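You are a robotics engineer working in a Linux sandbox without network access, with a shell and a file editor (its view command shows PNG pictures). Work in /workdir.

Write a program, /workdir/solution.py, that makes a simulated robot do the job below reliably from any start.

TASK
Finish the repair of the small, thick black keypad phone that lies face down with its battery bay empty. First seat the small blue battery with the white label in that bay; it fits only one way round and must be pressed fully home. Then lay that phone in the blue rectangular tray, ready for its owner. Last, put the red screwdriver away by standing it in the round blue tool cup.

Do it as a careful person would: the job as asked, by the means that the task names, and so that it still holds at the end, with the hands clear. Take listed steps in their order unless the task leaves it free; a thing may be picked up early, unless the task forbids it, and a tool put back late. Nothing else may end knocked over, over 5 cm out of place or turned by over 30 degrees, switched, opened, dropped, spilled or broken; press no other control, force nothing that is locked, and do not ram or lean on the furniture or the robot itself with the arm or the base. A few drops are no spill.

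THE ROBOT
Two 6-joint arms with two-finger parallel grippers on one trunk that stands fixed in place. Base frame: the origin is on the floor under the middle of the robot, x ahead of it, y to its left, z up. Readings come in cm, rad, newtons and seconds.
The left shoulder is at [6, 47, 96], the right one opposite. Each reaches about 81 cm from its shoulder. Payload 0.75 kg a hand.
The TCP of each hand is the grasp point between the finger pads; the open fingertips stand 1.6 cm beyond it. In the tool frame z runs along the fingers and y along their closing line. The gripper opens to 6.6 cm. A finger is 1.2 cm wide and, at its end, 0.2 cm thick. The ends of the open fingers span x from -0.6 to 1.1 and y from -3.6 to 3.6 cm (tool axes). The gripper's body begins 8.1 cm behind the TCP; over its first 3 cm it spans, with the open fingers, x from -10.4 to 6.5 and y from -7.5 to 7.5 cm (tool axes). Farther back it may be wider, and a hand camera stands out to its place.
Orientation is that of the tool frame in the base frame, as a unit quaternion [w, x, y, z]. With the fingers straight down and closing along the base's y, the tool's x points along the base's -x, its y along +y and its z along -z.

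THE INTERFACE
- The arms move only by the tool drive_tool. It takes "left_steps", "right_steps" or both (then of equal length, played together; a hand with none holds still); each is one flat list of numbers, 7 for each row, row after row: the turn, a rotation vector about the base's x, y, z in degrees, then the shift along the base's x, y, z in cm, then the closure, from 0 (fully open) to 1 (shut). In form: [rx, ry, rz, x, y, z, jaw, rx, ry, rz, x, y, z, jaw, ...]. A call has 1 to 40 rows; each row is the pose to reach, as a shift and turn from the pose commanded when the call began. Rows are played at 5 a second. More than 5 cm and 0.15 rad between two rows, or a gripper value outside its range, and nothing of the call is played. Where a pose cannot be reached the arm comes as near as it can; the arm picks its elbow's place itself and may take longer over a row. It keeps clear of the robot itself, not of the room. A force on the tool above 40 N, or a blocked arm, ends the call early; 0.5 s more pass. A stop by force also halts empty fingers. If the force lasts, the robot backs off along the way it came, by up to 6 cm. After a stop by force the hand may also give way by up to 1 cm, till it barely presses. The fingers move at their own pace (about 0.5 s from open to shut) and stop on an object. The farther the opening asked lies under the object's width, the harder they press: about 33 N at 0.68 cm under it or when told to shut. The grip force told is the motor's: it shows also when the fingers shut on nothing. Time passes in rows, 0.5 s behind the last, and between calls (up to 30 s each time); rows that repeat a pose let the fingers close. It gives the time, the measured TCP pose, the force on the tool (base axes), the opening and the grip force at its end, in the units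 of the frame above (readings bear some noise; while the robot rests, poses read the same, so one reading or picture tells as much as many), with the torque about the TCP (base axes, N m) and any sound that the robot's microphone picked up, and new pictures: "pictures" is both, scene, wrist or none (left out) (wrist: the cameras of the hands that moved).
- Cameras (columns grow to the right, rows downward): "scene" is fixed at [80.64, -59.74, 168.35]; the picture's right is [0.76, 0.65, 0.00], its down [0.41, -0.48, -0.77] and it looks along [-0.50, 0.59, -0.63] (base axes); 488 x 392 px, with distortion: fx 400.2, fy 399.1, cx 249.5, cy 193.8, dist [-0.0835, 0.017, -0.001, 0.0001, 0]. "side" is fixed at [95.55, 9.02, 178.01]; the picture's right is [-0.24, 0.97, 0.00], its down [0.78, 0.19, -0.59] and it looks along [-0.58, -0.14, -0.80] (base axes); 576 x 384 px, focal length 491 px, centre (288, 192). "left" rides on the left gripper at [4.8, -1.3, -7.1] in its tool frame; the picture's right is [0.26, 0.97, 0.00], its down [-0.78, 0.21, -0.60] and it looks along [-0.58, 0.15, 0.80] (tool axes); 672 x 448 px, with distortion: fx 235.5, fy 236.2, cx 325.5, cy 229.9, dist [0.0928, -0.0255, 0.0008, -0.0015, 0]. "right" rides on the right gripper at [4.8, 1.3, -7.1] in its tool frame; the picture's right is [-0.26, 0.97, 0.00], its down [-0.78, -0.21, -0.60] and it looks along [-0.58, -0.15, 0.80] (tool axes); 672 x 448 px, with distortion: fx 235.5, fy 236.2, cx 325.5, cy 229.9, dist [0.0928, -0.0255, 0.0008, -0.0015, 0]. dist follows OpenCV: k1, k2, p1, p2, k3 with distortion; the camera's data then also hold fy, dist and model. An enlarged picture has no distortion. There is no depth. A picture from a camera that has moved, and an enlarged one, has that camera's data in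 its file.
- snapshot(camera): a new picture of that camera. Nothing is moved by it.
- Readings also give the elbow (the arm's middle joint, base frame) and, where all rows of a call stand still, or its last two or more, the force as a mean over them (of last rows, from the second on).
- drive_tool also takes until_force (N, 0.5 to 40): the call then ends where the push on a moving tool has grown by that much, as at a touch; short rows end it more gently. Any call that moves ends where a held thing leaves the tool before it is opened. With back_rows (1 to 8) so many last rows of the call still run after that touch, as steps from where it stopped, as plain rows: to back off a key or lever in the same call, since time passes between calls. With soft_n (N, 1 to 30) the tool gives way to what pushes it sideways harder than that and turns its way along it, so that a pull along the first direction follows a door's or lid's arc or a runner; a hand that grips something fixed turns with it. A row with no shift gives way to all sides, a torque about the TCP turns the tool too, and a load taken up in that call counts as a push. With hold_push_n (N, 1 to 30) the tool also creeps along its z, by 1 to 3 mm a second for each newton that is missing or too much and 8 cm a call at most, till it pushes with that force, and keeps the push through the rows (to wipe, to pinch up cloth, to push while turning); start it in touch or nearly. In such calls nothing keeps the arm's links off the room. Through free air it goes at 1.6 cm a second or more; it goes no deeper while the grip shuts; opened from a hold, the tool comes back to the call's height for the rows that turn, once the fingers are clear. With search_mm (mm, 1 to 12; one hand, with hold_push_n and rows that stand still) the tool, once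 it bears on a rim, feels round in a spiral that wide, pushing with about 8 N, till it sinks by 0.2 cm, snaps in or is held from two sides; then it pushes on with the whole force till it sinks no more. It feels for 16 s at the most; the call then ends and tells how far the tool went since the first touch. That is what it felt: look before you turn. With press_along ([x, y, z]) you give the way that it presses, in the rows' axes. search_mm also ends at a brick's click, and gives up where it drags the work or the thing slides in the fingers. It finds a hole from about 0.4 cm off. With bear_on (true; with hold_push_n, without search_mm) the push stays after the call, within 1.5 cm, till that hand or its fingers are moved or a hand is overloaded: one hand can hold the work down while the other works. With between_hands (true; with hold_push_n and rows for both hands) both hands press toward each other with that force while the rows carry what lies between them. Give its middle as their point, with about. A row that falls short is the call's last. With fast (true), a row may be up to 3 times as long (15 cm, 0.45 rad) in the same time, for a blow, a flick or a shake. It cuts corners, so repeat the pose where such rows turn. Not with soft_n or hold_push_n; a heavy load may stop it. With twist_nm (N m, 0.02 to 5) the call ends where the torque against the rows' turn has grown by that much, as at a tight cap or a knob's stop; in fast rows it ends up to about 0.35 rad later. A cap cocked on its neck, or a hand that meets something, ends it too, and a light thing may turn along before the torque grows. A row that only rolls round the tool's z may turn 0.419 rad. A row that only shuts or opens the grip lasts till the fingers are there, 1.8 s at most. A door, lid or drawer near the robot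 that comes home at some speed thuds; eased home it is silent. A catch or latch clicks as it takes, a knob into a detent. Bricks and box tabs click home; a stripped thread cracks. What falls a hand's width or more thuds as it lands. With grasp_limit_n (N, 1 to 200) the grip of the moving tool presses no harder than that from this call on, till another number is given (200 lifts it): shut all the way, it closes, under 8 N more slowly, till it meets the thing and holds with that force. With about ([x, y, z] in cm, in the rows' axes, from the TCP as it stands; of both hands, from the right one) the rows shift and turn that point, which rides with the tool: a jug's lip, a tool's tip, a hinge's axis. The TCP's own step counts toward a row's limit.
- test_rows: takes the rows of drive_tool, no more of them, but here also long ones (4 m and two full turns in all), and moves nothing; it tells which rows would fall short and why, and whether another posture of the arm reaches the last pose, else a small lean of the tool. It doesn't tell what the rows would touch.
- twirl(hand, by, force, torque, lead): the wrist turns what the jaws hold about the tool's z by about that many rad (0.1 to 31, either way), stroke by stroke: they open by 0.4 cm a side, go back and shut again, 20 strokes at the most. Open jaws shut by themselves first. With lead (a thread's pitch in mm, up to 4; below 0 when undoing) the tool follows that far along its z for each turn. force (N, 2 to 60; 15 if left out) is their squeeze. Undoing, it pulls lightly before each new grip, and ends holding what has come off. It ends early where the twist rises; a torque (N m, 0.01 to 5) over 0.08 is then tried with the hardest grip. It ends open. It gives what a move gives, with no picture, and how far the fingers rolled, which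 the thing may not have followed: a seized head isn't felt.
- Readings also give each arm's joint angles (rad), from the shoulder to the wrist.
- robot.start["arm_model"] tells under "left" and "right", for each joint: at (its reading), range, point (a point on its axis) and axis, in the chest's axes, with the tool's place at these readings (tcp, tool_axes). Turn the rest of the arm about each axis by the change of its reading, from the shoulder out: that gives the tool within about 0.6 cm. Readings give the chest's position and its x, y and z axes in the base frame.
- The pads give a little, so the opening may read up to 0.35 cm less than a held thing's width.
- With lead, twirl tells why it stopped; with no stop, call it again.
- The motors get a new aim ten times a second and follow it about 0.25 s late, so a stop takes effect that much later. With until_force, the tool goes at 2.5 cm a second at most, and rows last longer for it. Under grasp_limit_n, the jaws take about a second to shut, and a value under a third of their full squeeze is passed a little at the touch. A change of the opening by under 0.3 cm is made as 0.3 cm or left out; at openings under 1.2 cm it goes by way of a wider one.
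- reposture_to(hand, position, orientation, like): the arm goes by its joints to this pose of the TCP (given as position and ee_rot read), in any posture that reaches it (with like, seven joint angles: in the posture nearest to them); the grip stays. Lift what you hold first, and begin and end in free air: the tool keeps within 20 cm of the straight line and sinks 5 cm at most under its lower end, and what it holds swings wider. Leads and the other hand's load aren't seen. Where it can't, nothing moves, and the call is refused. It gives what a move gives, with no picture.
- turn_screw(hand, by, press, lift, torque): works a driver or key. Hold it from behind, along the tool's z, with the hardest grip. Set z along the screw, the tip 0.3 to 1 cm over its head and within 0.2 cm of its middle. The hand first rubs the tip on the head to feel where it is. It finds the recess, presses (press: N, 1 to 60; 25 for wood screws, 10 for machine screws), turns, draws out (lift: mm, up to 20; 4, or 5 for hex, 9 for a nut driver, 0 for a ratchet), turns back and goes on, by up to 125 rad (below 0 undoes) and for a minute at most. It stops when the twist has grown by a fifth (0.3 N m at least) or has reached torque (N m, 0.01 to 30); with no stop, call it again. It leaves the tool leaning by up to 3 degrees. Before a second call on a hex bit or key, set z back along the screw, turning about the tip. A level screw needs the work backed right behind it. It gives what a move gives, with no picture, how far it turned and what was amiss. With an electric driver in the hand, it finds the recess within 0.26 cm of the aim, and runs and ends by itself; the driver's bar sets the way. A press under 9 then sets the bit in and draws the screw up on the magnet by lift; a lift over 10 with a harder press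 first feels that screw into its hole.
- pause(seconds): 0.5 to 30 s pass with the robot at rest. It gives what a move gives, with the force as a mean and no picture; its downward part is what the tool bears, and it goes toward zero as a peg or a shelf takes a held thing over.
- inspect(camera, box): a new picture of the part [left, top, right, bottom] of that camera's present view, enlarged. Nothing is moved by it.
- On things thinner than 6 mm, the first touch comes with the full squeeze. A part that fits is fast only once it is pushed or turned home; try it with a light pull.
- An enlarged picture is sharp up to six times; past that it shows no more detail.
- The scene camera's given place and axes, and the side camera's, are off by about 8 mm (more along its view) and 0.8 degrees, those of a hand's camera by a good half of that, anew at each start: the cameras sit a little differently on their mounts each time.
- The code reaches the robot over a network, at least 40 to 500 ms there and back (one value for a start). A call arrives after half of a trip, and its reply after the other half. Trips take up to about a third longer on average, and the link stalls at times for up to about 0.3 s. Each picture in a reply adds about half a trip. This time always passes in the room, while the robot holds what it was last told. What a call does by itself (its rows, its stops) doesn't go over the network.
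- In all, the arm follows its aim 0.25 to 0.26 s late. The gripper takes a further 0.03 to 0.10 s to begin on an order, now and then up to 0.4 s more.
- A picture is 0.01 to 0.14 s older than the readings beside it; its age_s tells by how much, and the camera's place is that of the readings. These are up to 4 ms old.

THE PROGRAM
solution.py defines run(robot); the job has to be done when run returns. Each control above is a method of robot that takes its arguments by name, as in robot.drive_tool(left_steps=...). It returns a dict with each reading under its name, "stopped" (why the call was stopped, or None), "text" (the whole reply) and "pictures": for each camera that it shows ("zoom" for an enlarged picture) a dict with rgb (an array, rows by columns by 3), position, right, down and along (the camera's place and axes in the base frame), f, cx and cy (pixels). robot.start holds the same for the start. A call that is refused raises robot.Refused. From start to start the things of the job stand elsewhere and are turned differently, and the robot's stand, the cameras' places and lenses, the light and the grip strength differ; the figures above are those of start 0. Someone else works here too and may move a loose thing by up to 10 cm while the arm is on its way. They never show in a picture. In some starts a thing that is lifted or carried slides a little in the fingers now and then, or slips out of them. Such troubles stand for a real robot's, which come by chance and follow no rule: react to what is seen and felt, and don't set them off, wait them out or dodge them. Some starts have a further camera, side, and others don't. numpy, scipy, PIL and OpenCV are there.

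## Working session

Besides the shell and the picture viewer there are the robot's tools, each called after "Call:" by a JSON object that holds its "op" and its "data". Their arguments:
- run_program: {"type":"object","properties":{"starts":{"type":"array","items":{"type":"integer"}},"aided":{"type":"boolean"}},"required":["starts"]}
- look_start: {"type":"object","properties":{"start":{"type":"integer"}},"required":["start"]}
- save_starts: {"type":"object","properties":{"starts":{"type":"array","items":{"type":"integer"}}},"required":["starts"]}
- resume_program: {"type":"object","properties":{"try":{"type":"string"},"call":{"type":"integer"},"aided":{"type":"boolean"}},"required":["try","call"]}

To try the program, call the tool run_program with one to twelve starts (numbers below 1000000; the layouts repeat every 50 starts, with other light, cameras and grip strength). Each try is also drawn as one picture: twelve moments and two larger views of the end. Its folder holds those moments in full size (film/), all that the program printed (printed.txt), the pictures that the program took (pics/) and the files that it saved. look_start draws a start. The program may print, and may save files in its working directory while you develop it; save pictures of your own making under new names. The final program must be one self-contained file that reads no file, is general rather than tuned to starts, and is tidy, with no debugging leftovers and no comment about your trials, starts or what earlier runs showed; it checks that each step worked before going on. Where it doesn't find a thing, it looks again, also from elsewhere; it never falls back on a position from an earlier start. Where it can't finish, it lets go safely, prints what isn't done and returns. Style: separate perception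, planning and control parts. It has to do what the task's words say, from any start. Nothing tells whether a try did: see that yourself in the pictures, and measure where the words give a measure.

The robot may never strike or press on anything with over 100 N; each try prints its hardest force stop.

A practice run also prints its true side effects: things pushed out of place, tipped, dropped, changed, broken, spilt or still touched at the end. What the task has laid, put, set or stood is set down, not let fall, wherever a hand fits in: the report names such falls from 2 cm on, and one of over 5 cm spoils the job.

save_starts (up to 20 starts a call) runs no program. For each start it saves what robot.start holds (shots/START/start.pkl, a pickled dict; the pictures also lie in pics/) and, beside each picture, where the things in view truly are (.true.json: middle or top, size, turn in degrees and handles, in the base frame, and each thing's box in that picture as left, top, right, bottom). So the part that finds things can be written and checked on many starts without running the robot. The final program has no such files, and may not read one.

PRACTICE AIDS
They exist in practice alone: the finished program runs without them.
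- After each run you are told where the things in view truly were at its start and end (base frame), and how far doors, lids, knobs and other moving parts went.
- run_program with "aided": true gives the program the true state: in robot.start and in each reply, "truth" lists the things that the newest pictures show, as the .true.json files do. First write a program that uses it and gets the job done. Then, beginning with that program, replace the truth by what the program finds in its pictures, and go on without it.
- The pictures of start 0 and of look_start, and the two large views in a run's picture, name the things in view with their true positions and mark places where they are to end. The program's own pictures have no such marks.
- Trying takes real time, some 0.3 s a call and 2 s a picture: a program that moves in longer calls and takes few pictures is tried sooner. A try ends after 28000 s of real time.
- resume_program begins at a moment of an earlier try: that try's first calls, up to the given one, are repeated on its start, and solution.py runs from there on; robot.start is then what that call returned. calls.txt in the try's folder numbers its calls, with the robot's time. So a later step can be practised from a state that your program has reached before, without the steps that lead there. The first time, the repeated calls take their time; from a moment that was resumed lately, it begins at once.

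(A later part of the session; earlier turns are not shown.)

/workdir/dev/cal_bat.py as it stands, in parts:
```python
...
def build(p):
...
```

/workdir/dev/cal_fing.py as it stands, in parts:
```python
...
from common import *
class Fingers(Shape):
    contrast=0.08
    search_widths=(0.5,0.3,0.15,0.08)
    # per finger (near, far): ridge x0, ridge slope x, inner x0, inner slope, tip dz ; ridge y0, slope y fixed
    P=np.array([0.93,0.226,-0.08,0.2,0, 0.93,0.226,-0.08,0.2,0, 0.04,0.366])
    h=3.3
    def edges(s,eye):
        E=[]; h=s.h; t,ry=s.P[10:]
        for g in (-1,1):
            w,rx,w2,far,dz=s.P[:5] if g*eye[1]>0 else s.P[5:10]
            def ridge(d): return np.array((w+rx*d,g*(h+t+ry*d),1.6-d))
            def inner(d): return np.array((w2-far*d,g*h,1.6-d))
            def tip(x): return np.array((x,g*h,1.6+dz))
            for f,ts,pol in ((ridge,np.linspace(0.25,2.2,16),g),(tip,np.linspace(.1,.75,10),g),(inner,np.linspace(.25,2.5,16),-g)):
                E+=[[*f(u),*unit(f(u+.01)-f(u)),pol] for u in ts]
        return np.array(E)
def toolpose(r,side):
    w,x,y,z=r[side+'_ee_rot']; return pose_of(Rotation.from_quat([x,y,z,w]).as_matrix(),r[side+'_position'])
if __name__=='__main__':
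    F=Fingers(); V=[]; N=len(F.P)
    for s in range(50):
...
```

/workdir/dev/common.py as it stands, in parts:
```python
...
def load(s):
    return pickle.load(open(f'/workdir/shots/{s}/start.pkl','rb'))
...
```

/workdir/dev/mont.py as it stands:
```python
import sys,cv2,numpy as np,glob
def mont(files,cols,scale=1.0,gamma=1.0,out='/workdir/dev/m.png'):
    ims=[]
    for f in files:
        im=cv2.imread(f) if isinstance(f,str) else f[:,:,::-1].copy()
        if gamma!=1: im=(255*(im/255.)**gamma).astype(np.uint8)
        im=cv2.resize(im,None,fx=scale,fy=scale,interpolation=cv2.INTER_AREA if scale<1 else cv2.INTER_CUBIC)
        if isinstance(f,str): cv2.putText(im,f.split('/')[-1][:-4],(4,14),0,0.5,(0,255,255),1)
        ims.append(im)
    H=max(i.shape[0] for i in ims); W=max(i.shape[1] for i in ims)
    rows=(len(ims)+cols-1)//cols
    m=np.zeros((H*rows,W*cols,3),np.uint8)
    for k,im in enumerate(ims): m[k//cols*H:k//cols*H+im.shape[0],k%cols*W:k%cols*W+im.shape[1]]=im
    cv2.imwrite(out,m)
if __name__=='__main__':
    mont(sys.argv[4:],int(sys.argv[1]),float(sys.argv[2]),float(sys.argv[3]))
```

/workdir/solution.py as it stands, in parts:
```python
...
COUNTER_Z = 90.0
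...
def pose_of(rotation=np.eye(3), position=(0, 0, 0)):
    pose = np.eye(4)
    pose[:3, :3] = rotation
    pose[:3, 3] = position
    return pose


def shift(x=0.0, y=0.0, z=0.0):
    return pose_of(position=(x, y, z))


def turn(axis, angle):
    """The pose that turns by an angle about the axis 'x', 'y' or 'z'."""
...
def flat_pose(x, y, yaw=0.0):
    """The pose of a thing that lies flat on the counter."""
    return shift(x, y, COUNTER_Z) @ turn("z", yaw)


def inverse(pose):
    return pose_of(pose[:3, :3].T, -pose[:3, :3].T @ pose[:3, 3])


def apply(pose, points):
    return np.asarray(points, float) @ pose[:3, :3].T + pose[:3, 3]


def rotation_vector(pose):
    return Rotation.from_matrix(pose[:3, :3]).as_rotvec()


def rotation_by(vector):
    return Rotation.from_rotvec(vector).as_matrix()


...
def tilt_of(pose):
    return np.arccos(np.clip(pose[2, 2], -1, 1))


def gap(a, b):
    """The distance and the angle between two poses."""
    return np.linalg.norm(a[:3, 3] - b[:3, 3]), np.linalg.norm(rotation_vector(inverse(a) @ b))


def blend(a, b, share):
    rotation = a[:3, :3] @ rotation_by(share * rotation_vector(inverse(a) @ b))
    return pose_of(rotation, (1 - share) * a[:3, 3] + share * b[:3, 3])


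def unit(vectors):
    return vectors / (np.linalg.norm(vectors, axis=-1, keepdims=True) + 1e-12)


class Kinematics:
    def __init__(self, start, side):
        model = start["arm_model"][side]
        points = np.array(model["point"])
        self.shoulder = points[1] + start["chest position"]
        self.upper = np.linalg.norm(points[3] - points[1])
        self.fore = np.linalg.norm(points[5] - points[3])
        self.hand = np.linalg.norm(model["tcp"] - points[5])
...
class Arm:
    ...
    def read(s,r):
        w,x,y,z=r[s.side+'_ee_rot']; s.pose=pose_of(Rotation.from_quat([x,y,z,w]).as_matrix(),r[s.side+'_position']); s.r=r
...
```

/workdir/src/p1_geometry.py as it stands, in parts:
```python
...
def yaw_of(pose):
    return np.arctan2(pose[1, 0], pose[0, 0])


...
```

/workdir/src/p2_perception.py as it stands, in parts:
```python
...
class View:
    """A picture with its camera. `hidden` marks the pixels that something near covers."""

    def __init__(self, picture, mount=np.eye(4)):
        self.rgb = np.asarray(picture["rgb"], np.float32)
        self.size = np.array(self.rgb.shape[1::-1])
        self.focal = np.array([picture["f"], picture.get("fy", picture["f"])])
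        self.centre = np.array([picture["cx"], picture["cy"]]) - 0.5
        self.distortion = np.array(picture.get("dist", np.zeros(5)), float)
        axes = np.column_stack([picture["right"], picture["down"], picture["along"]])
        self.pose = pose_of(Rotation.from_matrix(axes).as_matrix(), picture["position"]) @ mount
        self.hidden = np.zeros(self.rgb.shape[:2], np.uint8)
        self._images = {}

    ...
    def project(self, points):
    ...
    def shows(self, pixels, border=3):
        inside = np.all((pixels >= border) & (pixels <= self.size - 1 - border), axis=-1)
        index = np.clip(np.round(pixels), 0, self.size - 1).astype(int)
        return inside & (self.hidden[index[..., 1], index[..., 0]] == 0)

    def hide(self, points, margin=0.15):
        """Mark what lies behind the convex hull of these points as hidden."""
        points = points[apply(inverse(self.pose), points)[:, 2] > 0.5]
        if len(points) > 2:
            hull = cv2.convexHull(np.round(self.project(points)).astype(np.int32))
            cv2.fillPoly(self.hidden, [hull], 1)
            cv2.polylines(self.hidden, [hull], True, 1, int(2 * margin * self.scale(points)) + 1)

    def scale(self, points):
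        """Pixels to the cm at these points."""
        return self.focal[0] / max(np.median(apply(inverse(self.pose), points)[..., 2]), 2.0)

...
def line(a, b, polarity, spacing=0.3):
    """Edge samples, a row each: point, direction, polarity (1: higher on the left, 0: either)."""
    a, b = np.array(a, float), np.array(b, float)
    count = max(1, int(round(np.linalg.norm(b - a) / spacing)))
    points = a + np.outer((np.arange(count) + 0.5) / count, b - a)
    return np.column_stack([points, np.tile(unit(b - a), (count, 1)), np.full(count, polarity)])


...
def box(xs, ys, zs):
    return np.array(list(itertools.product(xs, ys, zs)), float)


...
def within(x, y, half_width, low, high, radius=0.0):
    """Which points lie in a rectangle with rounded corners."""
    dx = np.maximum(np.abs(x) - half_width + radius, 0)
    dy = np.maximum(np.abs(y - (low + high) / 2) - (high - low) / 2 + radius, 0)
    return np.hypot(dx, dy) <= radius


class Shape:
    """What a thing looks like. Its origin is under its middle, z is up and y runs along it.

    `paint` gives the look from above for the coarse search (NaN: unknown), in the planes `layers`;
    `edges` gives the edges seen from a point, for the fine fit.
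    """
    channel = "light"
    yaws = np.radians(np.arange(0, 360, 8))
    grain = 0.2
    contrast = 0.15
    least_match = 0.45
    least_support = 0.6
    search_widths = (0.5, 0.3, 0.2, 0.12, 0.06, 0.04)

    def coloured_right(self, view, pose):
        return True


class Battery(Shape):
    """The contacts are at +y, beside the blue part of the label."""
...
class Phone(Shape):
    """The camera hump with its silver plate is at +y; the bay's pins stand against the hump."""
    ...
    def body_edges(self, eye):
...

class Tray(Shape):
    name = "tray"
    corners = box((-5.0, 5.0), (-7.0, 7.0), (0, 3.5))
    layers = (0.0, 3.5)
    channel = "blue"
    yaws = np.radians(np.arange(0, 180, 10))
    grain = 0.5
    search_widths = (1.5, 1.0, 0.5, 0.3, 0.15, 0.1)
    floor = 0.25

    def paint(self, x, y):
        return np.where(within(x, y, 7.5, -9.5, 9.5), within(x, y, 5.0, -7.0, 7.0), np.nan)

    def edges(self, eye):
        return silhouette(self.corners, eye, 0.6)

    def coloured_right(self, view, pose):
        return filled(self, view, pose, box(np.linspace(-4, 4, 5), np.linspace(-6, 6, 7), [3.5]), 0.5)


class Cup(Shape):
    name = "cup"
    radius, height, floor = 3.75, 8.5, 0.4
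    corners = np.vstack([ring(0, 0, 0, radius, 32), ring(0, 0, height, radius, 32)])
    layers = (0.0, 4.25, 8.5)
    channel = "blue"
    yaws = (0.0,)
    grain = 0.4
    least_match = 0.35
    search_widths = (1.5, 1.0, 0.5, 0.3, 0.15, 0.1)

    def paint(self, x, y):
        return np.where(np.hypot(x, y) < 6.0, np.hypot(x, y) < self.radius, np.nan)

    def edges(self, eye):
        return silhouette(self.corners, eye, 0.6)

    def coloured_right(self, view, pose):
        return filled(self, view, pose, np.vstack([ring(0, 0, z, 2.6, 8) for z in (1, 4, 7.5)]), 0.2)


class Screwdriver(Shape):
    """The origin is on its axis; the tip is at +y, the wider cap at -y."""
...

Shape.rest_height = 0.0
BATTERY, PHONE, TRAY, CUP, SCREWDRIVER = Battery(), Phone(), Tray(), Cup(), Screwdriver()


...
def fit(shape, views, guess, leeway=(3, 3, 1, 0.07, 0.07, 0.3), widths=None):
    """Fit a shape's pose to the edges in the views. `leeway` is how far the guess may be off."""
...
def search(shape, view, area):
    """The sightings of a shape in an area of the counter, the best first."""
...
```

```bash
cd /workdir; python - <<'E'
import re
p='src/p2_perception.py'; s=open(p).read()
s=s.replace('''    def __init__(self, picture, mount=np.eye(4)):''','''    def __init__(self, picture, correction=np.eye(4)):''')
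s=s.replace('''self.pose = pose_of(Rotation.from_matrix(axes).as_matrix(), picture["position"]) @ mount''','''self.pose = correction @ pose_of(Rotation.from_matrix(axes).as_matrix(), picture["position"])''')
s=s.replace('''Shape.rest_height = 0.0
BATTERY, PHONE, TRAY, CUP, SCREWDRIVER = Battery(), Phone(), Tray(), Cup(), Screwdriver()
''','''class Fingers(Shape):
    """The outline of the fully open fingers in the tool frame; it tells how the hand's camera sits."""
    contrast = 0.08
    search_widths = (0.5, 0.3, 0.15, 0.08)
    corners = box((-0.8, 1.6), (-4.3, 4.3), (-1.0, 1.6))

    def edges(self, eye):
        edges = []
        for side in (-1, 1):
            ridge, back, flare, end = (0.989, -0.12, 0.089, 1.66) if side * eye[1] > 0 else (0.955, -0.095, 0.208, 1.62)
            y = side * 3.3
            edges += [line((ridge + 0.056, side * 3.367, 1.35), (ridge + 0.492, side * 4.098, -0.6), side, 0.13),
                      line((0.1, y, end), (0.75, y, end), side, 0.07),
                      line((back - 0.25 * flare, y, 1.35), (back - 2.5 * flare, y, -0.9), -side, 0.14)]
        return np.vstack(edges)


BATTERY, PHONE, LOADED_PHONE = Battery(), Phone(), LoadedPhone()
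TRAY, CUP, SCREWDRIVER, FINGERS = Tray(), Cup(), Screwdriver(), Fingers()
''')
s=s.replace('''class Tray(Shape):''','''class LoadedPhone(Phone):
    """The phone with the battery in its bay."""
    name = "phone with its battery"

    def paint(self, x, y):
        battery = BATTERY.paint(x, y - self.seat[1, 3])
        return np.where(np.isnan(battery), 0.6 * super().paint(x, y), battery)

    def edges(self, eye):
        battery = BATTERY.edges(eye)
        battery[:, :3] = apply(self.seat, battery[:, :3])
        return np.vstack(self.body_edges(eye) + [battery])


class Tray(Shape):''')
s=s.replace('''    channel = "light"
    yaws''','''    channel = "light"
    rest_height = 0.0
    rounding = 0.0
    wall = np.inf
    yaws''')
s=s.replace('''    contrast = 0.1

    def paint''','''    rounding = 1.0
    contrast = 0.1

    def paint''')
s=s.replace("    floor = 0.25\n","    floor = wall = 0.25\n")
s=s.replace("    radius, height, floor = 3.75, 8.5, 0.4\n","    radius = rounding = 3.75\n    height, floor, wall = 8.5, 0.4, 0.3\n")
s+='''

def find_fingers(views):
    """Where the open fingers truly are in views given in the tool frame."""
    starts = [(0, 0, 0), *box((-0.4, 0.4), (-0.4, 0.4), (-0.5, 0.5))]
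    loose = [fit(FINGERS, views, shift(*start), (1.2, 1.2, 1.2, 0.006, 0.006, 0.006)) for start in starts]
    best = max(loose, key=lambda sighting: sighting.support)
    return fit(FINGERS, views, best.pose, (1, 1, 1, 0.004, 0.004, 0.004), (0.15, 0.08, 0.06))
'''
open(p,'w').write(s)
E
cat > src/p3_planning.py <<'E'


# ---------------------------------------------------------------- planning: arm and hand

class Kinematics:
    """An arm as waist, shoulder, elbow and a spherical wrist (roll, pitch, roll)."""
    easy = np.array([(-1.9, -0.5, 0.9, -1.6, 0.5, -2.45), (1.9, 1.5, 2.1, 1.6, 1.7, 2.45)])
    margin = np.array([(0.5, 0.5, 0.4, 1.0, 0.3, 0.4), (0.5, 0.3, 0.3, 1.0, 0.3, 0.4)])

    def __init__(self, start, side):
        model = start["arm_model"][side]
        points = np.array(model["point"])
        self.shoulder = points[1] + start["chest position"]
        self.upper = np.linalg.norm(points[3] - points[1])
        self.fore = np.linalg.norm(points[5] - points[3])
        self.hand = np.linalg.norm(model["tcp"] - points[5])

    def forward(self, joints):
        waist, lean, bend, twist, pitch, roll = joints
        elbow = shift(*self.shoulder) @ turn("z", waist) @ turn("y", lean) @ shift(z=self.upper)
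        wrist = elbow @ turn("y", bend) @ shift(z=self.fore)
        return wrist @ turn("z", twist) @ turn("y", pitch) @ turn("z", roll) @ shift(z=self.hand)

    def joints(self, poses):
        """The joints for a pose or an array of poses; the arm is stretched where they are too far."""
        wrist = poses[..., :3, 3] - self.hand * poses[..., :3, 2] - self.shoulder
        x, y, z = np.moveaxis(wrist, -1, 0)
        cosine = (x * x + y * y + z * z - self.upper ** 2 - self.fore ** 2) / (2 * self.upper * self.fore)
        bend = np.arccos(np.clip(cosine, -1, 1))
        waist = np.arctan2(y, x)
        lean = np.arctan2(np.hypot(x, y), z) - np.arctan2(self.fore * np.sin(bend), self.upper + self.fore * np.cos(bend))
        slope = lean + bend
        across = np.stack([-np.sin(waist), np.cos(waist), 0 * waist], -1)
        along = np.stack([np.cos(waist) * np.sin(slope), np.sin(waist) * np.sin(slope), np.cos(slope)], -1)
        rest = np.stack([np.cross(across, along), across, along], -2) @ poses[..., :3, :3]
        return np.stack([waist, lean, bend, np.arctan2(rest[..., 1, 2], rest[..., 0, 2]),
                         np.arccos(np.clip(rest[..., 2, 2], -1, 1)), np.arctan2(rest[..., 2, 1], -rest[..., 2, 0])], -1)

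    def strain(self, poses, slack=1.0):
        """0 for easy poses, about 1 near a limit, infinite beyond `slack` times the margin."""
        joints = self.joints(poses)
        excess = np.maximum(np.maximum((self.easy[0] - joints) / self.margin[0], (joints - self.easy[1]) / self.margin[1]), 0)
        return np.where(excess.max(-1) > slack, np.inf, np.sum(excess ** 2, -1))


FULL_OPENING = 6.6
FINGERTIP = np.array([0.43, 0.0, 1.6])
FINGER_SECTIONS = np.array([(1.6, -0.15, 1.0, 0.2), (-3.3, -1.5, 2.2, 2.1), (-5.0, -2.85, 2.85, 2.5), (-7.0, -2.1, 2.1, 2.6)])
HAND_BODY = np.vstack([box(np.linspace(-2.1, 2.1, 3), np.linspace(-7.6, 7.6, 9), (-7.2, -10)),
                       box(np.linspace(2, 6.5, 3), np.linspace(-2.6, 2.6, 3), (-6.8, -9.4)),
                       box(np.linspace(-11, -4, 4), np.linspace(-2.8, 2.8, 3), (-9.4, -14)),
                       box((-4, 4), (-3.5, 3.5), (-13, -17, -21, -24))])


def finger_points(opening, side, depths):
    """The corners of a finger's cross-sections at these values of the tool's z."""
    z, *columns = FINGER_SECTIONS[::-1].T
    sections = zip(depths, *(np.interp(depths, z, column) for column in columns))
    return np.vstack([box((low, high), side * (opening / 2 + np.array([0, thickness])), [depth])
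                      for depth, low, high, thickness in sections])


def finger_hulls(opening):
    return [finger_points(opening, side, depths) for side in (-1, 1) for depths in ((1.6, -3.3), (-3.3, -5.0))]


def outline_points(shape):
    """Points on the faces of a shape's bounding box, in its own frame."""
    low, high = shape.corners.min(0), shape.corners.max(0)
    return box(*(np.linspace(a, b, int((b - a) / 1.1) + 2) for a, b in zip(low, high)))


@dataclass
class Hand:
    """What a hand carries through the room: its opening, a held shape and that shape's pose in the tool frame."""
    opening: float = FULL_OPENING
    load: Shape = None
    grip: np.ndarray = None

    def tips(self):
        """Points of the fingers and the load."""
        points = [finger_points(self.opening, side, np.linspace(1.6, -7, 15)) for side in (-1, 1)]
        return np.vstack(points + ([apply(self.grip, outline_points(self.load))] if self.load else []))

    def hulls(self):
        return finger_hulls(self.opening) + ([apply(self.grip, self.load.corners)] if self.load else [])


# ---------------------------------------------------------------- planning: clearance and routes

def distance_to(shape, points, hollow):
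    """How far points, given in a shape's frame, are from it; 0 within."""
    extent = np.abs(shape.corners).max(0)
    dx, dy = np.moveaxis(np.abs(points[..., :2]) - extent[:2] + shape.rounding, -1, 0)
    outside = np.hypot(np.maximum(dx, 0), np.maximum(dy, 0)) + np.minimum(np.maximum(dx, dy), 0) - shape.rounding
    inside = -outside - (shape.wall if hollow else np.inf)
    return np.hypot(np.maximum(np.maximum(outside, inside), 0), np.maximum(points[..., 2] - extent[2], 0))


def carried(poses, points):
    """Points of the tool frame as they lie for each of several tool poses."""
    return points @ np.swapaxes(poses[..., :3, :3], -1, -2) + poses[..., None, :3, 3]


def clearance(poses, hand, things):
    """For each tool pose the room around the hand. Its body needs more room, and stays over low clutter."""
    tips, body = carried(poses, hand.tips()), carried(poses, HAND_BODY)
    room = body[..., 2].min(-1) - COUNTER_Z - 2.0
    for shape, pose in things.items():
        local = inverse(pose)
        room = np.minimum(room, distance_to(shape, apply(local, tips), True).min(-1))
        room = np.minimum(room, distance_to(shape, apply(local, body), False).min(-1) - 0.7)
    return room


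def height_of(poses, hand):
    return carried(poses, hand.tips())[..., 2].min(-1) - COUNTER_Z


def between(a, b, count):
    return [a + (b - a) * share for share in np.linspace(0, 1, count + 1)[1:]]


def route(kinematics, start, goal, hand, things):
    """The corners of the lowest clear way between two tool poses, or None. Between them the joints move evenly."""
    ends = np.array([start, goal])
    joints, heights = kinematics.joints(ends), height_of(ends, hand)
    radii = np.linalg.norm(ends[:, :2, 3] - kinematics.shoulder[:2], axis=1)
    distance, angle = gap(start, goal)
    length = distance + 10 * angle
    needed = min(0.6 + 0.06 * length, 2.0)
    allowed = np.minimum(clearance(ends, hand, things), needed) - 0.15
    for height in (-np.inf,) * (length < 7 or heights.min() > 2.5) + (2.5, 3.5, 5, 7, 9, 11, 14, 18, 23):
        raised = joints - np.outer(np.maximum(height - heights, 0) / radii, (0, 1, 0, 0, 0, 0))
        legs = [between(joints[0], raised[0], 6), between(*raised, int(length) + 4), between(raised[1], joints[1], 6)]
        poses = [np.array([kinematics.forward(point) for point in leg]) for leg in legs]
        limits = (allowed[0], allowed.min() if length < 7 else needed - 0.15, allowed[1])
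        if all(clearance(leg, hand, things).min() >= max(limit, 0.05) for leg, limit in zip(poses, limits)):
            return [kinematics.forward(point) for point in raised] + [goal]
    return None
E
cat > src/p4_control.py <<'E'


# ---------------------------------------------------------------- control

class Setback(Exception):
    """Something went wrong that a fresh attempt may put right."""


class Arm:
    """One arm with its gripper and camera.

    The readings are off by a lean and an offset that change slowly with the posture. They are
    measured against things that lie flat, and `pose` and all targets are free of them.
    """
    play = np.array([2.5, 19, 5, 1, 2, 2]) * 1e-3

    def __init__(self, robot, side):
        self.robot, self.side = robot, side
        self.kinematics = Kinematics(robot.start, side)
        self.lean, self.offset, self.mount = np.eye(3), np.zeros(3), np.eye(4)
        self.hand, self.jaw = Hand(), 0.0
        self.note(robot.start)
        self.first_picture, self.first_reading = robot.start["pictures"][side], self.reading

    def note(self, reply):
        w, x, y, z = reply[self.side + "_ee_rot"]
        self.reading = pose_of(Rotation.from_quat([x, y, z, w]).as_matrix(), reply[self.side + "_position"])
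        self.hand.opening = float(reply[self.side + "_opening"])

    @property
    def pose(self):
        return pose_of(self.lean @ self.reading[:3, :3], self.reading[:3, 3] + self.offset)

    def as_read(self, pose):
        return pose_of(self.lean.T @ pose[:3, :3], pose[:3, 3] - self.offset)

    def strain(self, poses, slack=1.0):
        return self.kinematics.strain(poses, slack)

    def level(self, seen, height):
        """Correct the readings so that a thing seen at this pose lies flat at this height; gives its new pose."""
        axis = np.cross(seen[:3, 2], (0, 0, 1))
        rotation = rotation_by(unit(axis) * tilt_of(seen))
        tool = self.pose[:3, 3]
        position = tool + rotation @ (seen[:3, 3] - tool)
        self.lean = rotation @ self.lean
        self.offset[2] += height - position[2]
        return pose_of(rotation @ seen[:3, :3], (*position[:2], height))

    def drive(self, readings, **options):
        """Play a row for each of these poses, given as they would be read."""
        base, reply = self.reading, None
        for first in range(0, len(readings), 40):
            chunk = readings[first:first + 40]
            rows = [[*np.degrees(rotation_vector(pose @ inverse(base))), *(pose - base)[:3, 3], self.jaw] for pose in chunk]
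            reply = self.robot.drive_tool(**{self.side + "_steps": np.ravel(rows).tolist()}, **options)
            self.note(reply)
            base = chunk[-1]
            if reply["stopped"]:
                break
        return reply

    def rows(self, corners, stride):
        """Poses that lead through the corners, each joint pushed through its play and let off at the end."""
        joints, points = self.kinematics.joints(self.reading), []
        for corner in corners:
            target = self.kinematics.joints(self.as_read(corner))
            target[2] = max(target[2], 0.3)
            change = target - joints
            span = max(np.abs(change[:3]) @ (60, 60, 45) + np.abs(change[3:5]).sum() * 20, np.abs(change[5]) * 28)
            if span < 0.02:
                continue
            push = np.clip(change / 0.002, -1, 1) * self.play
            points += [point + push for point in [joints, *between(joints, target, int(span / stride) + 1), target]]
            joints = target
        poses = [self.reading]
        for pose in map(self.kinematics.forward, points + [joints]):
            distance, angle = gap(poses[-1], pose)
            count = int(max(distance / 4.8, angle / 0.145)) + 1
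            poses += [blend(poses[-1], pose, (step + 1) / count) for step in range(count)]
        return poses[1:]

    def move(self, *corners, stride=4.0):
        reply = self.drive(self.rows(corners, stride))
        if reply["stopped"]:
            raise Setback(f"the {self.side} arm was stopped: {reply['stopped']}")

    def settle(self, target, tolerance=0.1, stride=1.0):
        """Move straight to a near target, and correct until the reading is within the tolerance."""
        for _ in range(4):
            distance, angle = gap(self.pose, target)
            if distance + 4 * angle < tolerance:
                break
            count = int(distance / 4) + 1
            self.move(*(blend(self.pose, target, (step + 1) / count) for step in range(count)), stride=stride)

    def set_opening(self, opening):
        self.jaw = float(np.clip(1 - opening / FULL_OPENING, 0, 1))
        return self.drive([self.reading])

    def eye(self):
        """The hand's camera in the tool frame, with the fingers and the load marked as hidden."""
        view = View(self.first_picture, self.mount @ inverse(self.first_reading))
        for hull in self.hand.hulls():
            view.hide(hull)
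        return view

    def calibrate(self):
        """Find how the camera sits on its mount, from the open fingers in its pictures."""
        whole = View(self.first_picture, inverse(self.first_reading))
        close = View(zoom(self.robot, self.side, whole, FINGERS.corners, 1.0), inverse(self.reading))
        sighting = find_fingers([whole, close])
        self.mount = inverse(sighting.pose)
        return sighting

    def view(self, points=None, margin=0.0, hide_load=True):
        """A new picture, enlarged around some points if these are given."""
        if points is None:
            picture = self.robot.snapshot(camera=self.side)["pictures"][self.side]
        else:
            picture = zoom(self.robot, self.side, self.eye(), apply(inverse(self.pose), points), margin)
        view = View(picture, self.pose @ self.mount @ inverse(self.reading))
        for hull in self.hand.hulls() if hide_load else finger_hulls(self.hand.opening):
            view.hide(apply(self.pose, hull))
        return view


def zoom(robot, camera, view, points, margin):
    """An enlarged picture of what a camera's view shows of some points and a margin around them."""
    pixels, pad = view.project(points), margin * view.scale(points)
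    low = np.clip(pixels.min(0) - pad, 0, view.size - 60)
    high = np.clip(pixels.max(0) + pad, low + 60, view.size)
    return robot.inspect(camera=camera, box=[int(value) for value in (*low, *high)])["pictures"]["zoom"]
E
cat > dev/tail0.py <<'E'


import pickle, time
np.set_printoptions(suppress=True,precision=2,linewidth=170)
def overlay(view,items,g=0.7):
    im=(255*(view.rgb/255.)**g).astype(np.uint8).copy()
    im[view.hidden>0]=im[view.hidden>0]//4*3+np.uint8([0,40,0])
    for (shape,pose),c in zip(items,[(255,0,0),(255,255,0),(0,255,0),(0,255,255),(255,0,255)]*9):
        e=shape.edges(apply(inverse(pose),view.eye))
        for u in view.project(apply(pose,e[:,:3])):
            if abs(u).max()<3000: cv2.circle(im,(int(u[0]*16),int(u[1]*16)),14,c,-1,cv2.LINE_AA,4)
    return im
COUNT=[0]
def show(view,items,tag=''):
    COUNT[0]+=1; cv2.imwrite('v%02d_%s.png'%(COUNT[0],tag),overlay(view,items)[:,:,::-1])
    pickle.dump((np.uint8(view.rgb),{k:v for k,v in view.__dict__.items() if k not in('rgb','_images')},[(s.name,p) for s,p in items]),open('v%02d_%s.pkl'%(COUNT[0],tag),'wb'))
NAMES={'battery':'blue battery','phone':'keypad phone','phone with its battery':'keypad phone','tray':'blue parts tray','cup':'blue tool cup','screwdriver':'red screwdriver'}
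def P6(p): return np.r_[p[:3,3],np.degrees(rotation_vector(p))]
E
cat > dev/exp1.py <<'E'
def truth_of(reply):
    return {t['name']:t for t in reply.get('truth',[])}
def hold_of(y,z,flip,tilt):
    return shift(0,y,z+0.55*abs(np.sin(tilt)))@turn('z',flip*np.pi/2)@turn('y',np.pi-tilt)@shift(*-FINGERTIP)
def run(robot):
    T=truth_of(robot.start)
    bat,pho=[flat_pose(*T[n]['centre'][:2],np.radians(T[n]['yaw'])) for n in ('blue battery','keypad phone')]
    R,L=Arm(robot,'right'),Arm(robot,'left')
    s=R.calibrate(); print('cal',s.support,P6(s.pose))
    L.move(shift(24,40,114)@turn('y',np.pi))
    H=min((hold_of(0,0.12,f,0) for f in(1,-1)),key=lambda h:R.strain(bat@h)+R.strain(pho@PHONE.seat@h)+abs(R.kinematics.joints(bat@h)[5]-R.kinematics.joints(pho@h)[5])*.1)
    def look(shape,guess,margin,level=True,tag='',**kw):
        v=R.view(apply(guess,shape.corners),margin,hide_load=shape is not R.hand.load)
        s=fit(shape,[v],guess,**kw)
        if s.support<0.6:
            x,y=guess[:2,3]; c=search(shape,v,(x-4,x+4,y-4,y+4)); print('search',[(round(k.support,2),round(k.match,2)) for k in c])
            if c and c[0].support>s.support: s=c[0]
        show(v,[(shape,s.pose)],shape.name[:3]+tag)
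        print(shape.name,tag,'sup %.2f seen %.2f'%(s.support,s.seen),'delta',P6(inverse(guess)@s.pose),end=' ')
        p=R.level(s.pose,90) if level else s.pose
        print('lean',np.degrees(Rotation.from_matrix(R.lean).as_rotvec()),R.offset[2].round(2))
        return p
    def go(t,things={}):
        R.move(*route(R.kinematics,R.pose,t,R.hand,things)); print('  go err',P6(inverse(t)@R.pose))
    def settle(t,tol=.1):
        R.settle(t,tol); print('  settle err',P6(inverse(t)@R.pose))
    go(shift(z=6)@bat@H); bat=look(BATTERY,bat,2.5)
    settle(shift(z=1.2)@bat@H,.3); bat=look(BATTERY,bat,.6)
    R.set_opening(5.2)
    settle(bat@H); bat=look(BATTERY,bat,.6)
    r=R.set_opening(0); print(r['text'][:600])
    print('open',R.hand.opening)
    R.hand.load=BATTERY; R.hand.grip=inverse(R.pose)@bat
    g=look(BATTERY,bat,.6,False,'grip')
    settle(shift(z=2.5)@R.pose,.5)
    g=look(BATTERY,R.pose@R.hand.grip,.6,False,'lift'); R.hand.grip=inverse(R.pose)@g; print('in hand',P6(inverse(H@R.hand.grip)))
    above=lambda z:shift(z=z)@pho@PHONE.seat@inverse(R.hand.grip)
    go(above(6)@shift(x=2)); pho=look(PHONE,pho,2.5)
    settle(above(2.0)@shift(x=1),.3); pho=look(PHONE,pho,.6)
    g=look(BATTERY,R.pose@R.hand.grip,.6,False,'held'); R.hand.grip=inverse(R.pose)@g
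    settle(above(0.9)); pho=look(PHONE,pho,.6)
    settle(above(0.9)); settle(above(0.4))
    pho=look(PHONE,pho,.6); g=look(BATTERY,R.pose@R.hand.grip,.6,False,'low'); print('rel',P6(inverse(pho@PHONE.seat)@g))
    r=R.set_opening(5.0); R.hand.load=None; print(r['text'][-200:])
    g=look(BATTERY,pho@PHONE.seat,.6,False,'rel')
    settle(shift(z=3)@pho@PHONE.seat@H@shift(x=1),.3); R.set_opening(6.6)
    p=look(PHONE,pho,.6,False); g=look(BATTERY,pho@PHONE.seat,.6,False,'rel'); print('rel',P6(inverse(p@PHONE.seat)@g))
    R.set_opening(1.0)
    settle(shift(z=0.9)@pho@PHONE.seat@H,.2)
    for f in (8,18,30):
        z=R.pose[2,3]
        r=R.drive([R.reading]*15,hold_push_n=f); print(f,'dz',R.pose[2,3]-z,r['stopped'],r['right_wrist_force'],'|',r['text'][-330:].replace('\n',' '))
    settle(shift(z=3)@pho@PHONE.seat@H@shift(x=1),.3); R.set_opening(6.6)
    p=look(PHONE,pho,.6,False); g=look(BATTERY,pho@PHONE.seat,.6,False,'rel'); print('rel',P6(inverse(p@PHONE.seat)@g))
    print(truth_of(robot.snapshot(camera='right')).get('blue battery'))
E
cat > dev/build.sh <<'E'
#!/bin/sh
# usage: build.sh [extra dev files]
cd /workdir; cat src/p*.py "$@" > solution.py; python -m py_compile solution.py
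E
chmod +x dev/build.sh; dev/build.sh dev/tail0.py dev/exp1.py
```

```text
(no output)
```

Call:
{"op": "run_program", "data": {"starts": [16], "aided": true}}

```text
start 16: the program crashed; ended at 8 s after 2 calls; force stops 0; side effects: none; picture: runs/011_start16/film.png
truly, at the start (base frame, cm): keypad phone middle [31.8, -6.1, 90.7], turned -39.0 degrees; blue parts tray middle [38.2, 16.6, 91.7], turned -165.0 degrees; red screwdriver middle [39.7, 5.1, 90.5], turned -96.0 degrees; blue tool cup middle [53.6, 10.0, 94.3], turned 93.0 degrees; swivel cap middle [33.9, 5.7, 90.6], turned to -0.0 degrees (shut 0.0, open 360.0); blue battery middle [44.0, -18.0, 90.3], turned -90.0 degrees; phone battery middle [59.2, -7.1, 90.7], turned -36.0 degrees; opened phone middle [59.9, -6.1, 90.8], turned -36.0 degrees; red work mat top [61.3, -17.3, 90.3], turned -90.0 degrees; silver middle frame middle [54.6, 31.2, 90.3], turned -2.0 degrees
truly, at the end (base frame, cm): keypad phone middle [31.8, -6.1, 90.7], turned -39.0 degrees; blue parts tray middle [38.2, 16.6, 91.7], turned -165.0 degrees; red screwdriver middle [39.7, 5.1, 90.5], turned -96.0 degrees; blue tool cup middle [53.6, 10.0, 94.3], turned 93.0 degrees; swivel cap middle [33.9, 5.7, 90.6], turned to -0.0 degrees (shut 0.0, open 360.0); blue battery middle [44.0, -18.0, 90.3], turned -90.0 degrees; silver middle frame middle [54.6, 31.2, 90.3], turned -2.0 degrees; power button middle [58.0, -2.4, 90.7], slid to -0.0 (shut 0.0, open 0.1); phone battery middle [59.2, -7.1, 90.7], turned -36.0 degrees; opened phone middle [59.9, -6.1, 90.8], turned -36.0 degrees; red work mat top [61.3, -17.3, 90.3], turned -90.0 degrees
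truly, parts that move: swivel cap turns from 0 (shut) to 360 (open) degrees: -0 at the start, -0 to -0 on the way, -0 at the end; power button slides from 0 (shut) to 1 (open) mm: -0 at the start, -0 to -0 on the way, -0 at the end
cal 0.975609756097561 [-0.32  0.06  0.12  0.13  0.02 -0.23]
Traceback (most recent call last):
  File "solution.py", line 859, in run
    go(shift(z=6)@bat@H); bat=look(BATTERY,bat,2.5)
    ~~^^^^^^^^^^^^^^^^^^
  File "solution.py", line 856, in go
    R.move(*route(R.kinematics,R.pose,t,R.hand,things)); print('  go err',P6(inverse(t)@R.pose))
            ~~~~~^^^^^^^^^^^^^^^^^^^^^^^^^^^^^^^^^^^^^
  File "solution.py", line 674, in route
    for height in (-np.inf,) * (length < 7 or heights.min() > 2.5) + (2.5, 3.5, 5, 7, 9, 11, 14, 18, 23):
                  ~~~~~~~~~~~^~~~~~~~~~~~~~~~~~~~~~~~~~~~~~~~~~~~~
TypeError: can't multiply sequence by non-int of type 'numpy.bool'
```

```bash
cd /workdir; python - <<'E'
p='src/p3_planning.py'; s=open(p).read()
s=s.replace('''    for height in (-np.inf,) * (length < 7 or heights.min() > 2.5) + (2.5, 3.5, 5, 7, 9, 11, 14, 18, 23):
''','''    for height in (-np.inf if length < 7 else 2.5, 3.5, 5, 7, 9, 11, 14, 18, 23):
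''')
open(p,'w').write(s)
E
dev/build.sh dev/tail0.py dev/exp1.py
```

```text
(no output)
```

Call:
{"op": "run_program", "data": {"starts": [16], "aided": true}}

```text
start 16: the program crashed; ended at 54 s after 26 calls; force stops 0; side effects: none; picture: runs/012_start16/film.png
truly, at the start (base frame, cm): keypad phone middle [31.8, -6.1, 90.7], turned -39.0 degrees; blue parts tray middle [38.2, 16.6, 91.7], turned -165.0 degrees; red screwdriver middle [39.7, 5.1, 90.5], turned -96.0 degrees; blue tool cup middle [53.6, 10.0, 94.3], turned 93.0 degrees; swivel cap middle [33.9, 5.7, 90.6], turned to -0.0 degrees (shut 0.0, open 360.0); blue battery middle [44.0, -18.0, 90.3], turned -90.0 degrees; phone battery middle [59.2, -7.1, 90.7], turned -36.0 degrees; opened phone middle [59.9, -6.1, 90.8], turned -36.0 degrees; red work mat top [61.3, -17.3, 90.3], turned -90.0 degrees; silver middle frame middle [54.6, 31.2, 90.3], turned -2.0 degrees
truly, at the end (base frame, cm): keypad phone middle [31.8, -6.1, 90.7], turned -39.0 degrees; blue parts tray middle [38.2, 16.6, 91.7], turned -165.0 degrees; red screwdriver middle [39.7, 5.1, 90.5], turned -96.0 degrees; blue tool cup middle [53.6, 10.0, 94.3], turned 93.0 degrees; blue battery middle [29.8, -10.9, 91.6], turned 48.0 degrees; power button middle [35.7, -5.4, 90.7], slid to -0.0 (shut 0.0, open 0.1); swivel cap middle [33.9, 5.7, 90.6], turned to -0.0 degrees (shut 0.0, open 360.0); phone battery middle [59.2, -7.1, 90.7], turned -36.0 degrees; opened phone middle [59.9, -6.1, 90.8], turned -36.0 degrees; red work mat top [61.3, -17.3, 90.3], turned -90.0 degrees; white foam sheet middle [58.5, -9.5, 76.6], turned -90.0 degrees; plum 6.5 inch screen guard middle [60.0, -26.4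, 90.0], turned -77.0 degrees; silver middle frame middle [54.6, 31.2, 90.3], turned -2.0 degrees; old screen middle [61.1, -36.5, 90.1], turned -91.0 degrees; white glue tube middle [62.0, -36.2, 91.4], turned -78.0 degrees; swivel cap middle [69.4, 4.4, 90.6], turned to 0.0 degrees (shut 0.0, open 360.0)
truly, parts that move: swivel cap turns from 0 (shut) to 360 (open) degrees: -0 at the start, -0 to -0 on the way, -0 at the end; power button slides from 0 (shut) to 1 (open) mm: -0 at the start, -0 to -0 on the way, -0 at the end; swivel cap turns from 0 (shut) to 360 (open) degrees: -0 at the start, -0 to -0 on the way, -0 at the end; swivel cap turns from 0 (shut) to 360 (open) degrees: 0 at the start, 0 to 0 on the way, 0 at the end
 -0.15 -0.26]
battery  sup 1.00 seen 1.00 delta [ 0.    0.02  0.01  0.   -0.    0.09] lean [2.72 0.24 0.  ] 0.05
clock: 27.0
left_position: [23.72, 40.27, 114.43]
left_ee_rot: [0.002, -0.002, 1.0, -0.006]
left_wrist_force: [0.6, -0.7, 1.1]
left_mean force: [0.42, -0.72, 1.37]
left_torque: [0.02, 0.1, 0.01]
left_opening: 6.6
left_grasp_force: 0.1
left_joint angles: [0.353, -0.518, 0.0, 1.77, 0.01, 1.883, 0.358]
left_elbow: [-3.09, 50.28, 125.0]
right_position: [44.63, -18.31, 91.58]
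right_ee_rot: [0.003, -0.059, 0.998, -0.025]
right_wrist_force: [5.1, 4.4, 1.1]
right_mean force: [6.05, 4.45, 1.15]
right_torque: [0.0, 0.18, 0.0]
right_opening: 3.78
right_grasp_force: 32.9
right_joint angles: [0.656, 0.503,
open 3.78
battery grip sup 1.00 seen 0.88 delta [ 0.1   0.03  0.02 -0.04 -0.24  0.34] lean [2.72 0.24 0.  ] 0.05
  settle err [0.   0.   0.44 0.09 0.36 0.22]
battery lift sup 1.00 seen 0.88 delta [ 0.11 -0.    0.03  0.03 -0.26  0.44] lean [2.72 0.24 0.  ] 0.05
in hand [-0.05  0.01 -0.13  0.23  0.11 -0.16]
  go err [-0.22 -0.02 -0.1  -0.78  0.4   0.1 ]
search [(0.06, 0.45)]
phone  sup 0.06 seen 0.61 delta [-0.79 -4.    0.14  0.52 -0.13 91.19] lean [ 2.24  0.3  -0.  ] -0.1
  settle err [ 0.02  0.02 -0.01  0.04  0.14  0.21]
search [(0.34, 0.72), (0.25, 0.53), (0.12, 0.45)]
phone  sup 0.34 seen 0.47 delta [-2.02 -6.02 -0.02 -0.06 -0.19 43.96] lean [ 2.08  0.41 -0.  ] -0.09
battery held sup 0.94 seen 0.94 delta [ 0.24 -0.16 -0.22 -0.08 -0.63 -0.02] lean [ 2.08  0.41 -0.  ] -0.09
Traceback (most recent call last):
  File "solution.py", line 873, in run
    settle(above(0.9)); pho=look(PHONE,pho,.6)
    ~~~~~~^^^^^^^^^^^^
  File "solution.py", line 858, in settle
    R.settle(t,tol); print('  settle err',P6(inverse(t)@R.pose))
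    ~~~~~~~~^^^^^^^
  File "solution.py", line 776, in settle
    self.move(*(blend(self.pose, target, (step + 1) / count) for step in range(count)), stride=stride)
    ~~~~~~~~~^^^^^^^^^^^^^^^^^^^^^^^^^^^^^^^^^^^^^^^^^^^^^^^^^^^^^^^^^^^^^^^^^^^^^^^^^^^^^^^^^^^^^^^^^
  File "solution.py", line 767, in move
    raise Setback(f"the {self.side} arm was stopped: {reply['stopped']}")
<run_path>.Setback: the right arm was stopped: stopped in row 4 (right hand): the held thing left the tool; the commanded pose is now the measured one
```

```bash
cd /workdir; head -20 runs/012_start16/printed.txt; cat runs/012_start16/calls.txt | cut -c1-200; python dev/mont.py 3 0.8 1 runs/012_start16/v0*.png
```

```text
cal 0.975609756097561 [-0.32  0.06  0.12  0.13  0.02 -0.23]
  go err [ 0.15 -0.21  0.55 -0.    0.69 -0.11]
search [(1.0, 0.86)]
battery  sup 1.00 seen 1.00 delta [ 0.65  0.22 -0.12  0.13 -2.61  6.12] lean [2.6  0.27 0.  ] 0.13
  settle err [ 0.15 -0.13 -0.06 -0.1   0.24  0.15]
battery  sup 1.00 seen 1.00 delta [-0.   -0.01  0.07 -0.05 -0.11  0.27] lean [2.72 0.23 0.  ] 0.06
  settle err [-0.02  0.02  0.07  0.03 -0.15 -0.26]
battery  sup 1.00 seen 1.00 delta [ 0.    0.02  0.01  0.   -0.    0.09] lean [2.72 0.24 0.  ] 0.05
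clock: 27.0
left_position: [23.72, 40.27, 114.43]
left_ee_rot: [0.002, -0.002, 1.0, -0.006]
left_wrist_force: [0.6, -0.7, 1.1]
left_mean force: [0.42, -0.72, 1.37]
left_torque: [0.02, 0.1, 0.01]
left_opening: 6.6
left_grasp_force: 0.1
left_joint angles: [0.353, -0.518, 0.0, 1.77, 0.01, 1.883, 0.358]
left_elbow: [-3.09, 50.28, 125.0]
right_position: [44.63, -18.31, 91.58]
right_ee_rot: [0.003, -0.059, 0.998, -0.025]
1 0.2 s inspect
2 8.0 s drive_tool
3 12.8 s drive_tool
4 13.0 s inspect
5 16.9 s drive_tool
6 17.1 s inspect
7 18.4 s drive_tool
8 20.3 s drive_tool
9 21.9 s drive_tool
10 23.4 s drive_tool
11 24.9 s drive_tool
12 25.1 s inspect
13 27.0 s drive_tool
14 27.2 s inspect
15 29.6 s drive_tool
16 29.9 s inspect
17 33.8 s drive_tool
18 34.1 s inspect
19 43.0 s drive_tool
20 45.9 s drive_tool
21 48.3 s drive_tool
22 49.8 s drive_tool
23 51.3 s drive_tool
24 51.6 s inspect
25 52.1 s inspect
26 54.1 s drive_tool
```

View /workdir/dev/m.png

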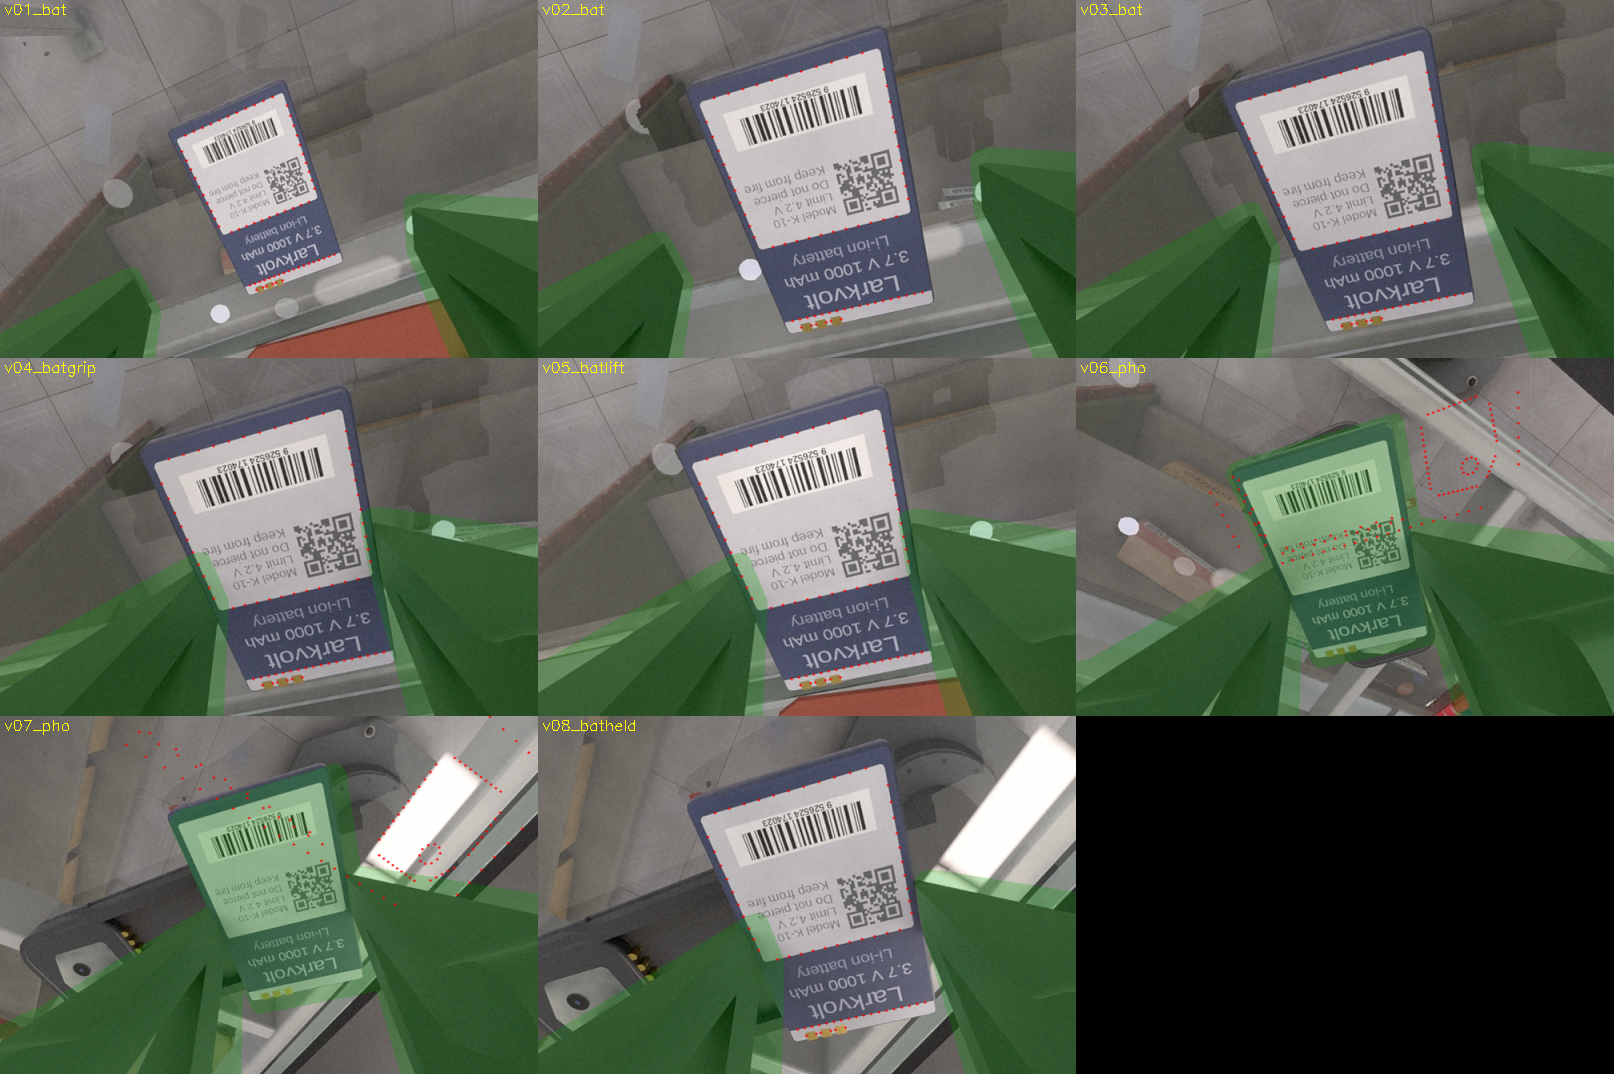

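```bash
cd /workdir; cat >> src/p3_planning.py <<'E'


def viewpoint(arm, shape, pose, work, things, doubt, lowest):
    """A tool pose near `work`, turned like it and at least `lowest` higher, that shows a thing well.

    The greater the doubt about the thing's place, the more a full view counts against the way to go.
    """
    eye, span = arm.eye(), 1.0 + 0.5 * min(doubt, 2.0) + np.ptp(shape.corners[:, 2]) / 8
    offsets = box(np.arange(-8, 9) * span, np.arange(-8, 9) * span, lowest + np.array([0, 0.8, 2, 3.5, 5.5, 8]) * span)
    poses = np.tile(work, (len(offsets), 1, 1))
    poses[:, :3, 3] += offsets
    edges = shape.edges(apply(inverse(pose) @ shift(z=lowest) @ work, eye.eye))
    lengthwise = np.abs(edges[:, 4]) > np.abs(edges[:, 3])
    shares = 0
    for error in ((doubt, 0, 0), (-doubt, 0, 0), (0, doubt, 0), (0, -doubt, 0)):
        points = apply(pose, edges[:, :3] + error) - offsets[:, None]
        shown = eye.shows(eye.project(apply(inverse(work), points)), 8)
        shares = shares + np.minimum(shown[:, lengthwise].mean(1), shown[:, ~lengthwise].mean(1)) / 4
    way = np.linalg.norm(offsets * (1, 1, 0.6), axis=1)
    costs = way + 0.3 * arm.strain(poses, 1.4) - (10 + 25 * doubt) * np.sqrt(shares)
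    for index in np.argsort(costs)[:400]:
        high_enough = np.hypot(*offsets[index, :2]) < 4 or height_of(poses[index], arm.hand) > 2.2
        if np.isfinite(costs[index]) and high_enough and clearance(poses[index], arm.hand, things) > 0.3 + 0.6 * doubt:
            return poses[index]
    return None
E
python - <<'E'
p='/workdir/src/p4_control.py'; s=open(p).read()
a=s.index('    def level('); b=s.index('    def drive(')
s=s[:a]+'''    def level(self, seen, height, yaw=None):
        """Correct the readings so that a thing seen at this pose lies flat at this height, and at this yaw if given.

        Gives the thing's pose as it is then seen.
        """
        rotation = rotation_by(unit(np.cross(seen[:3, 2], (0, 0, 1))) * tilt_of(seen))
        if yaw is not None:
            rotation = rotation_by((0, 0, yaw - yaw_of(rotation @ seen[:3, :3]))) @ rotation
        tool = self.pose[:3, 3]
        position = tool + rotation @ (seen[:3, 3] - tool)
        self.lean = rotation @ self.lean
        self.offset[2] += height - position[2]
        return pose_of(rotation @ seen[:3, :3], (*position[:2], height))

'''+s[b:]
open(p,'w').write(s)
p='/workdir/dev/exp1.py'; s=open(p).read()
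s=s.replace("def look(shape,guess,margin,level=True,tag='',**kw):","def look(shape,guess,margin,level=True,tag='',yaw=False,**kw):")
s=s.replace("p=R.level(s.pose,90) if","p=R.level(s.pose,90,yaw_of(guess) if yaw else None) if")
s=s.replace("bat=look(BATTERY,bat,2.5)","bat=look(BATTERY,bat,2.5,yaw=True)")
s=s.replace("print(r['text'][:600])","")
s=s.replace("""    go(above(6)@shift(x=2)); pho=look(PHONE,pho,2.5)
    settle(above(2.0)@shift(x=1),.3); pho=look(PHONE,pho,.6)
""","""    def vp(d,low):
        t0=time.time(); p=viewpoint(R,PHONE,pho,above(0),{PHONE:pho},d,low); print('vp',P6(inverse(above(0))@p)[:3],round(time.time()-t0,2)); return p
    go(vp(2,3),{PHONE:pho}); pho=look(PHONE,pho,2.5,yaw=True)
    settle(vp(.3,1.3),.3); pho=look(PHONE,pho,.6)
""")
s=s.replace("settle(above(0.9)); pho=look(PHONE,pho,.6)","settle(above(0.9)); look(PHONE,pho,.6,False)")
s=s.replace("""    pho=look(PHONE,pho,.6); g=look(BATTERY,R.pose@R.hand.grip,.6,False,'low')""","""    look(PHONE,pho,.6,False); g=look(BATTERY,R.pose@R.hand.grip,.6,False,'low')""")
open(p,'w').write(s)
E
dev/build.sh dev/tail0.py dev/exp1.py
```

```text
(no output)
```

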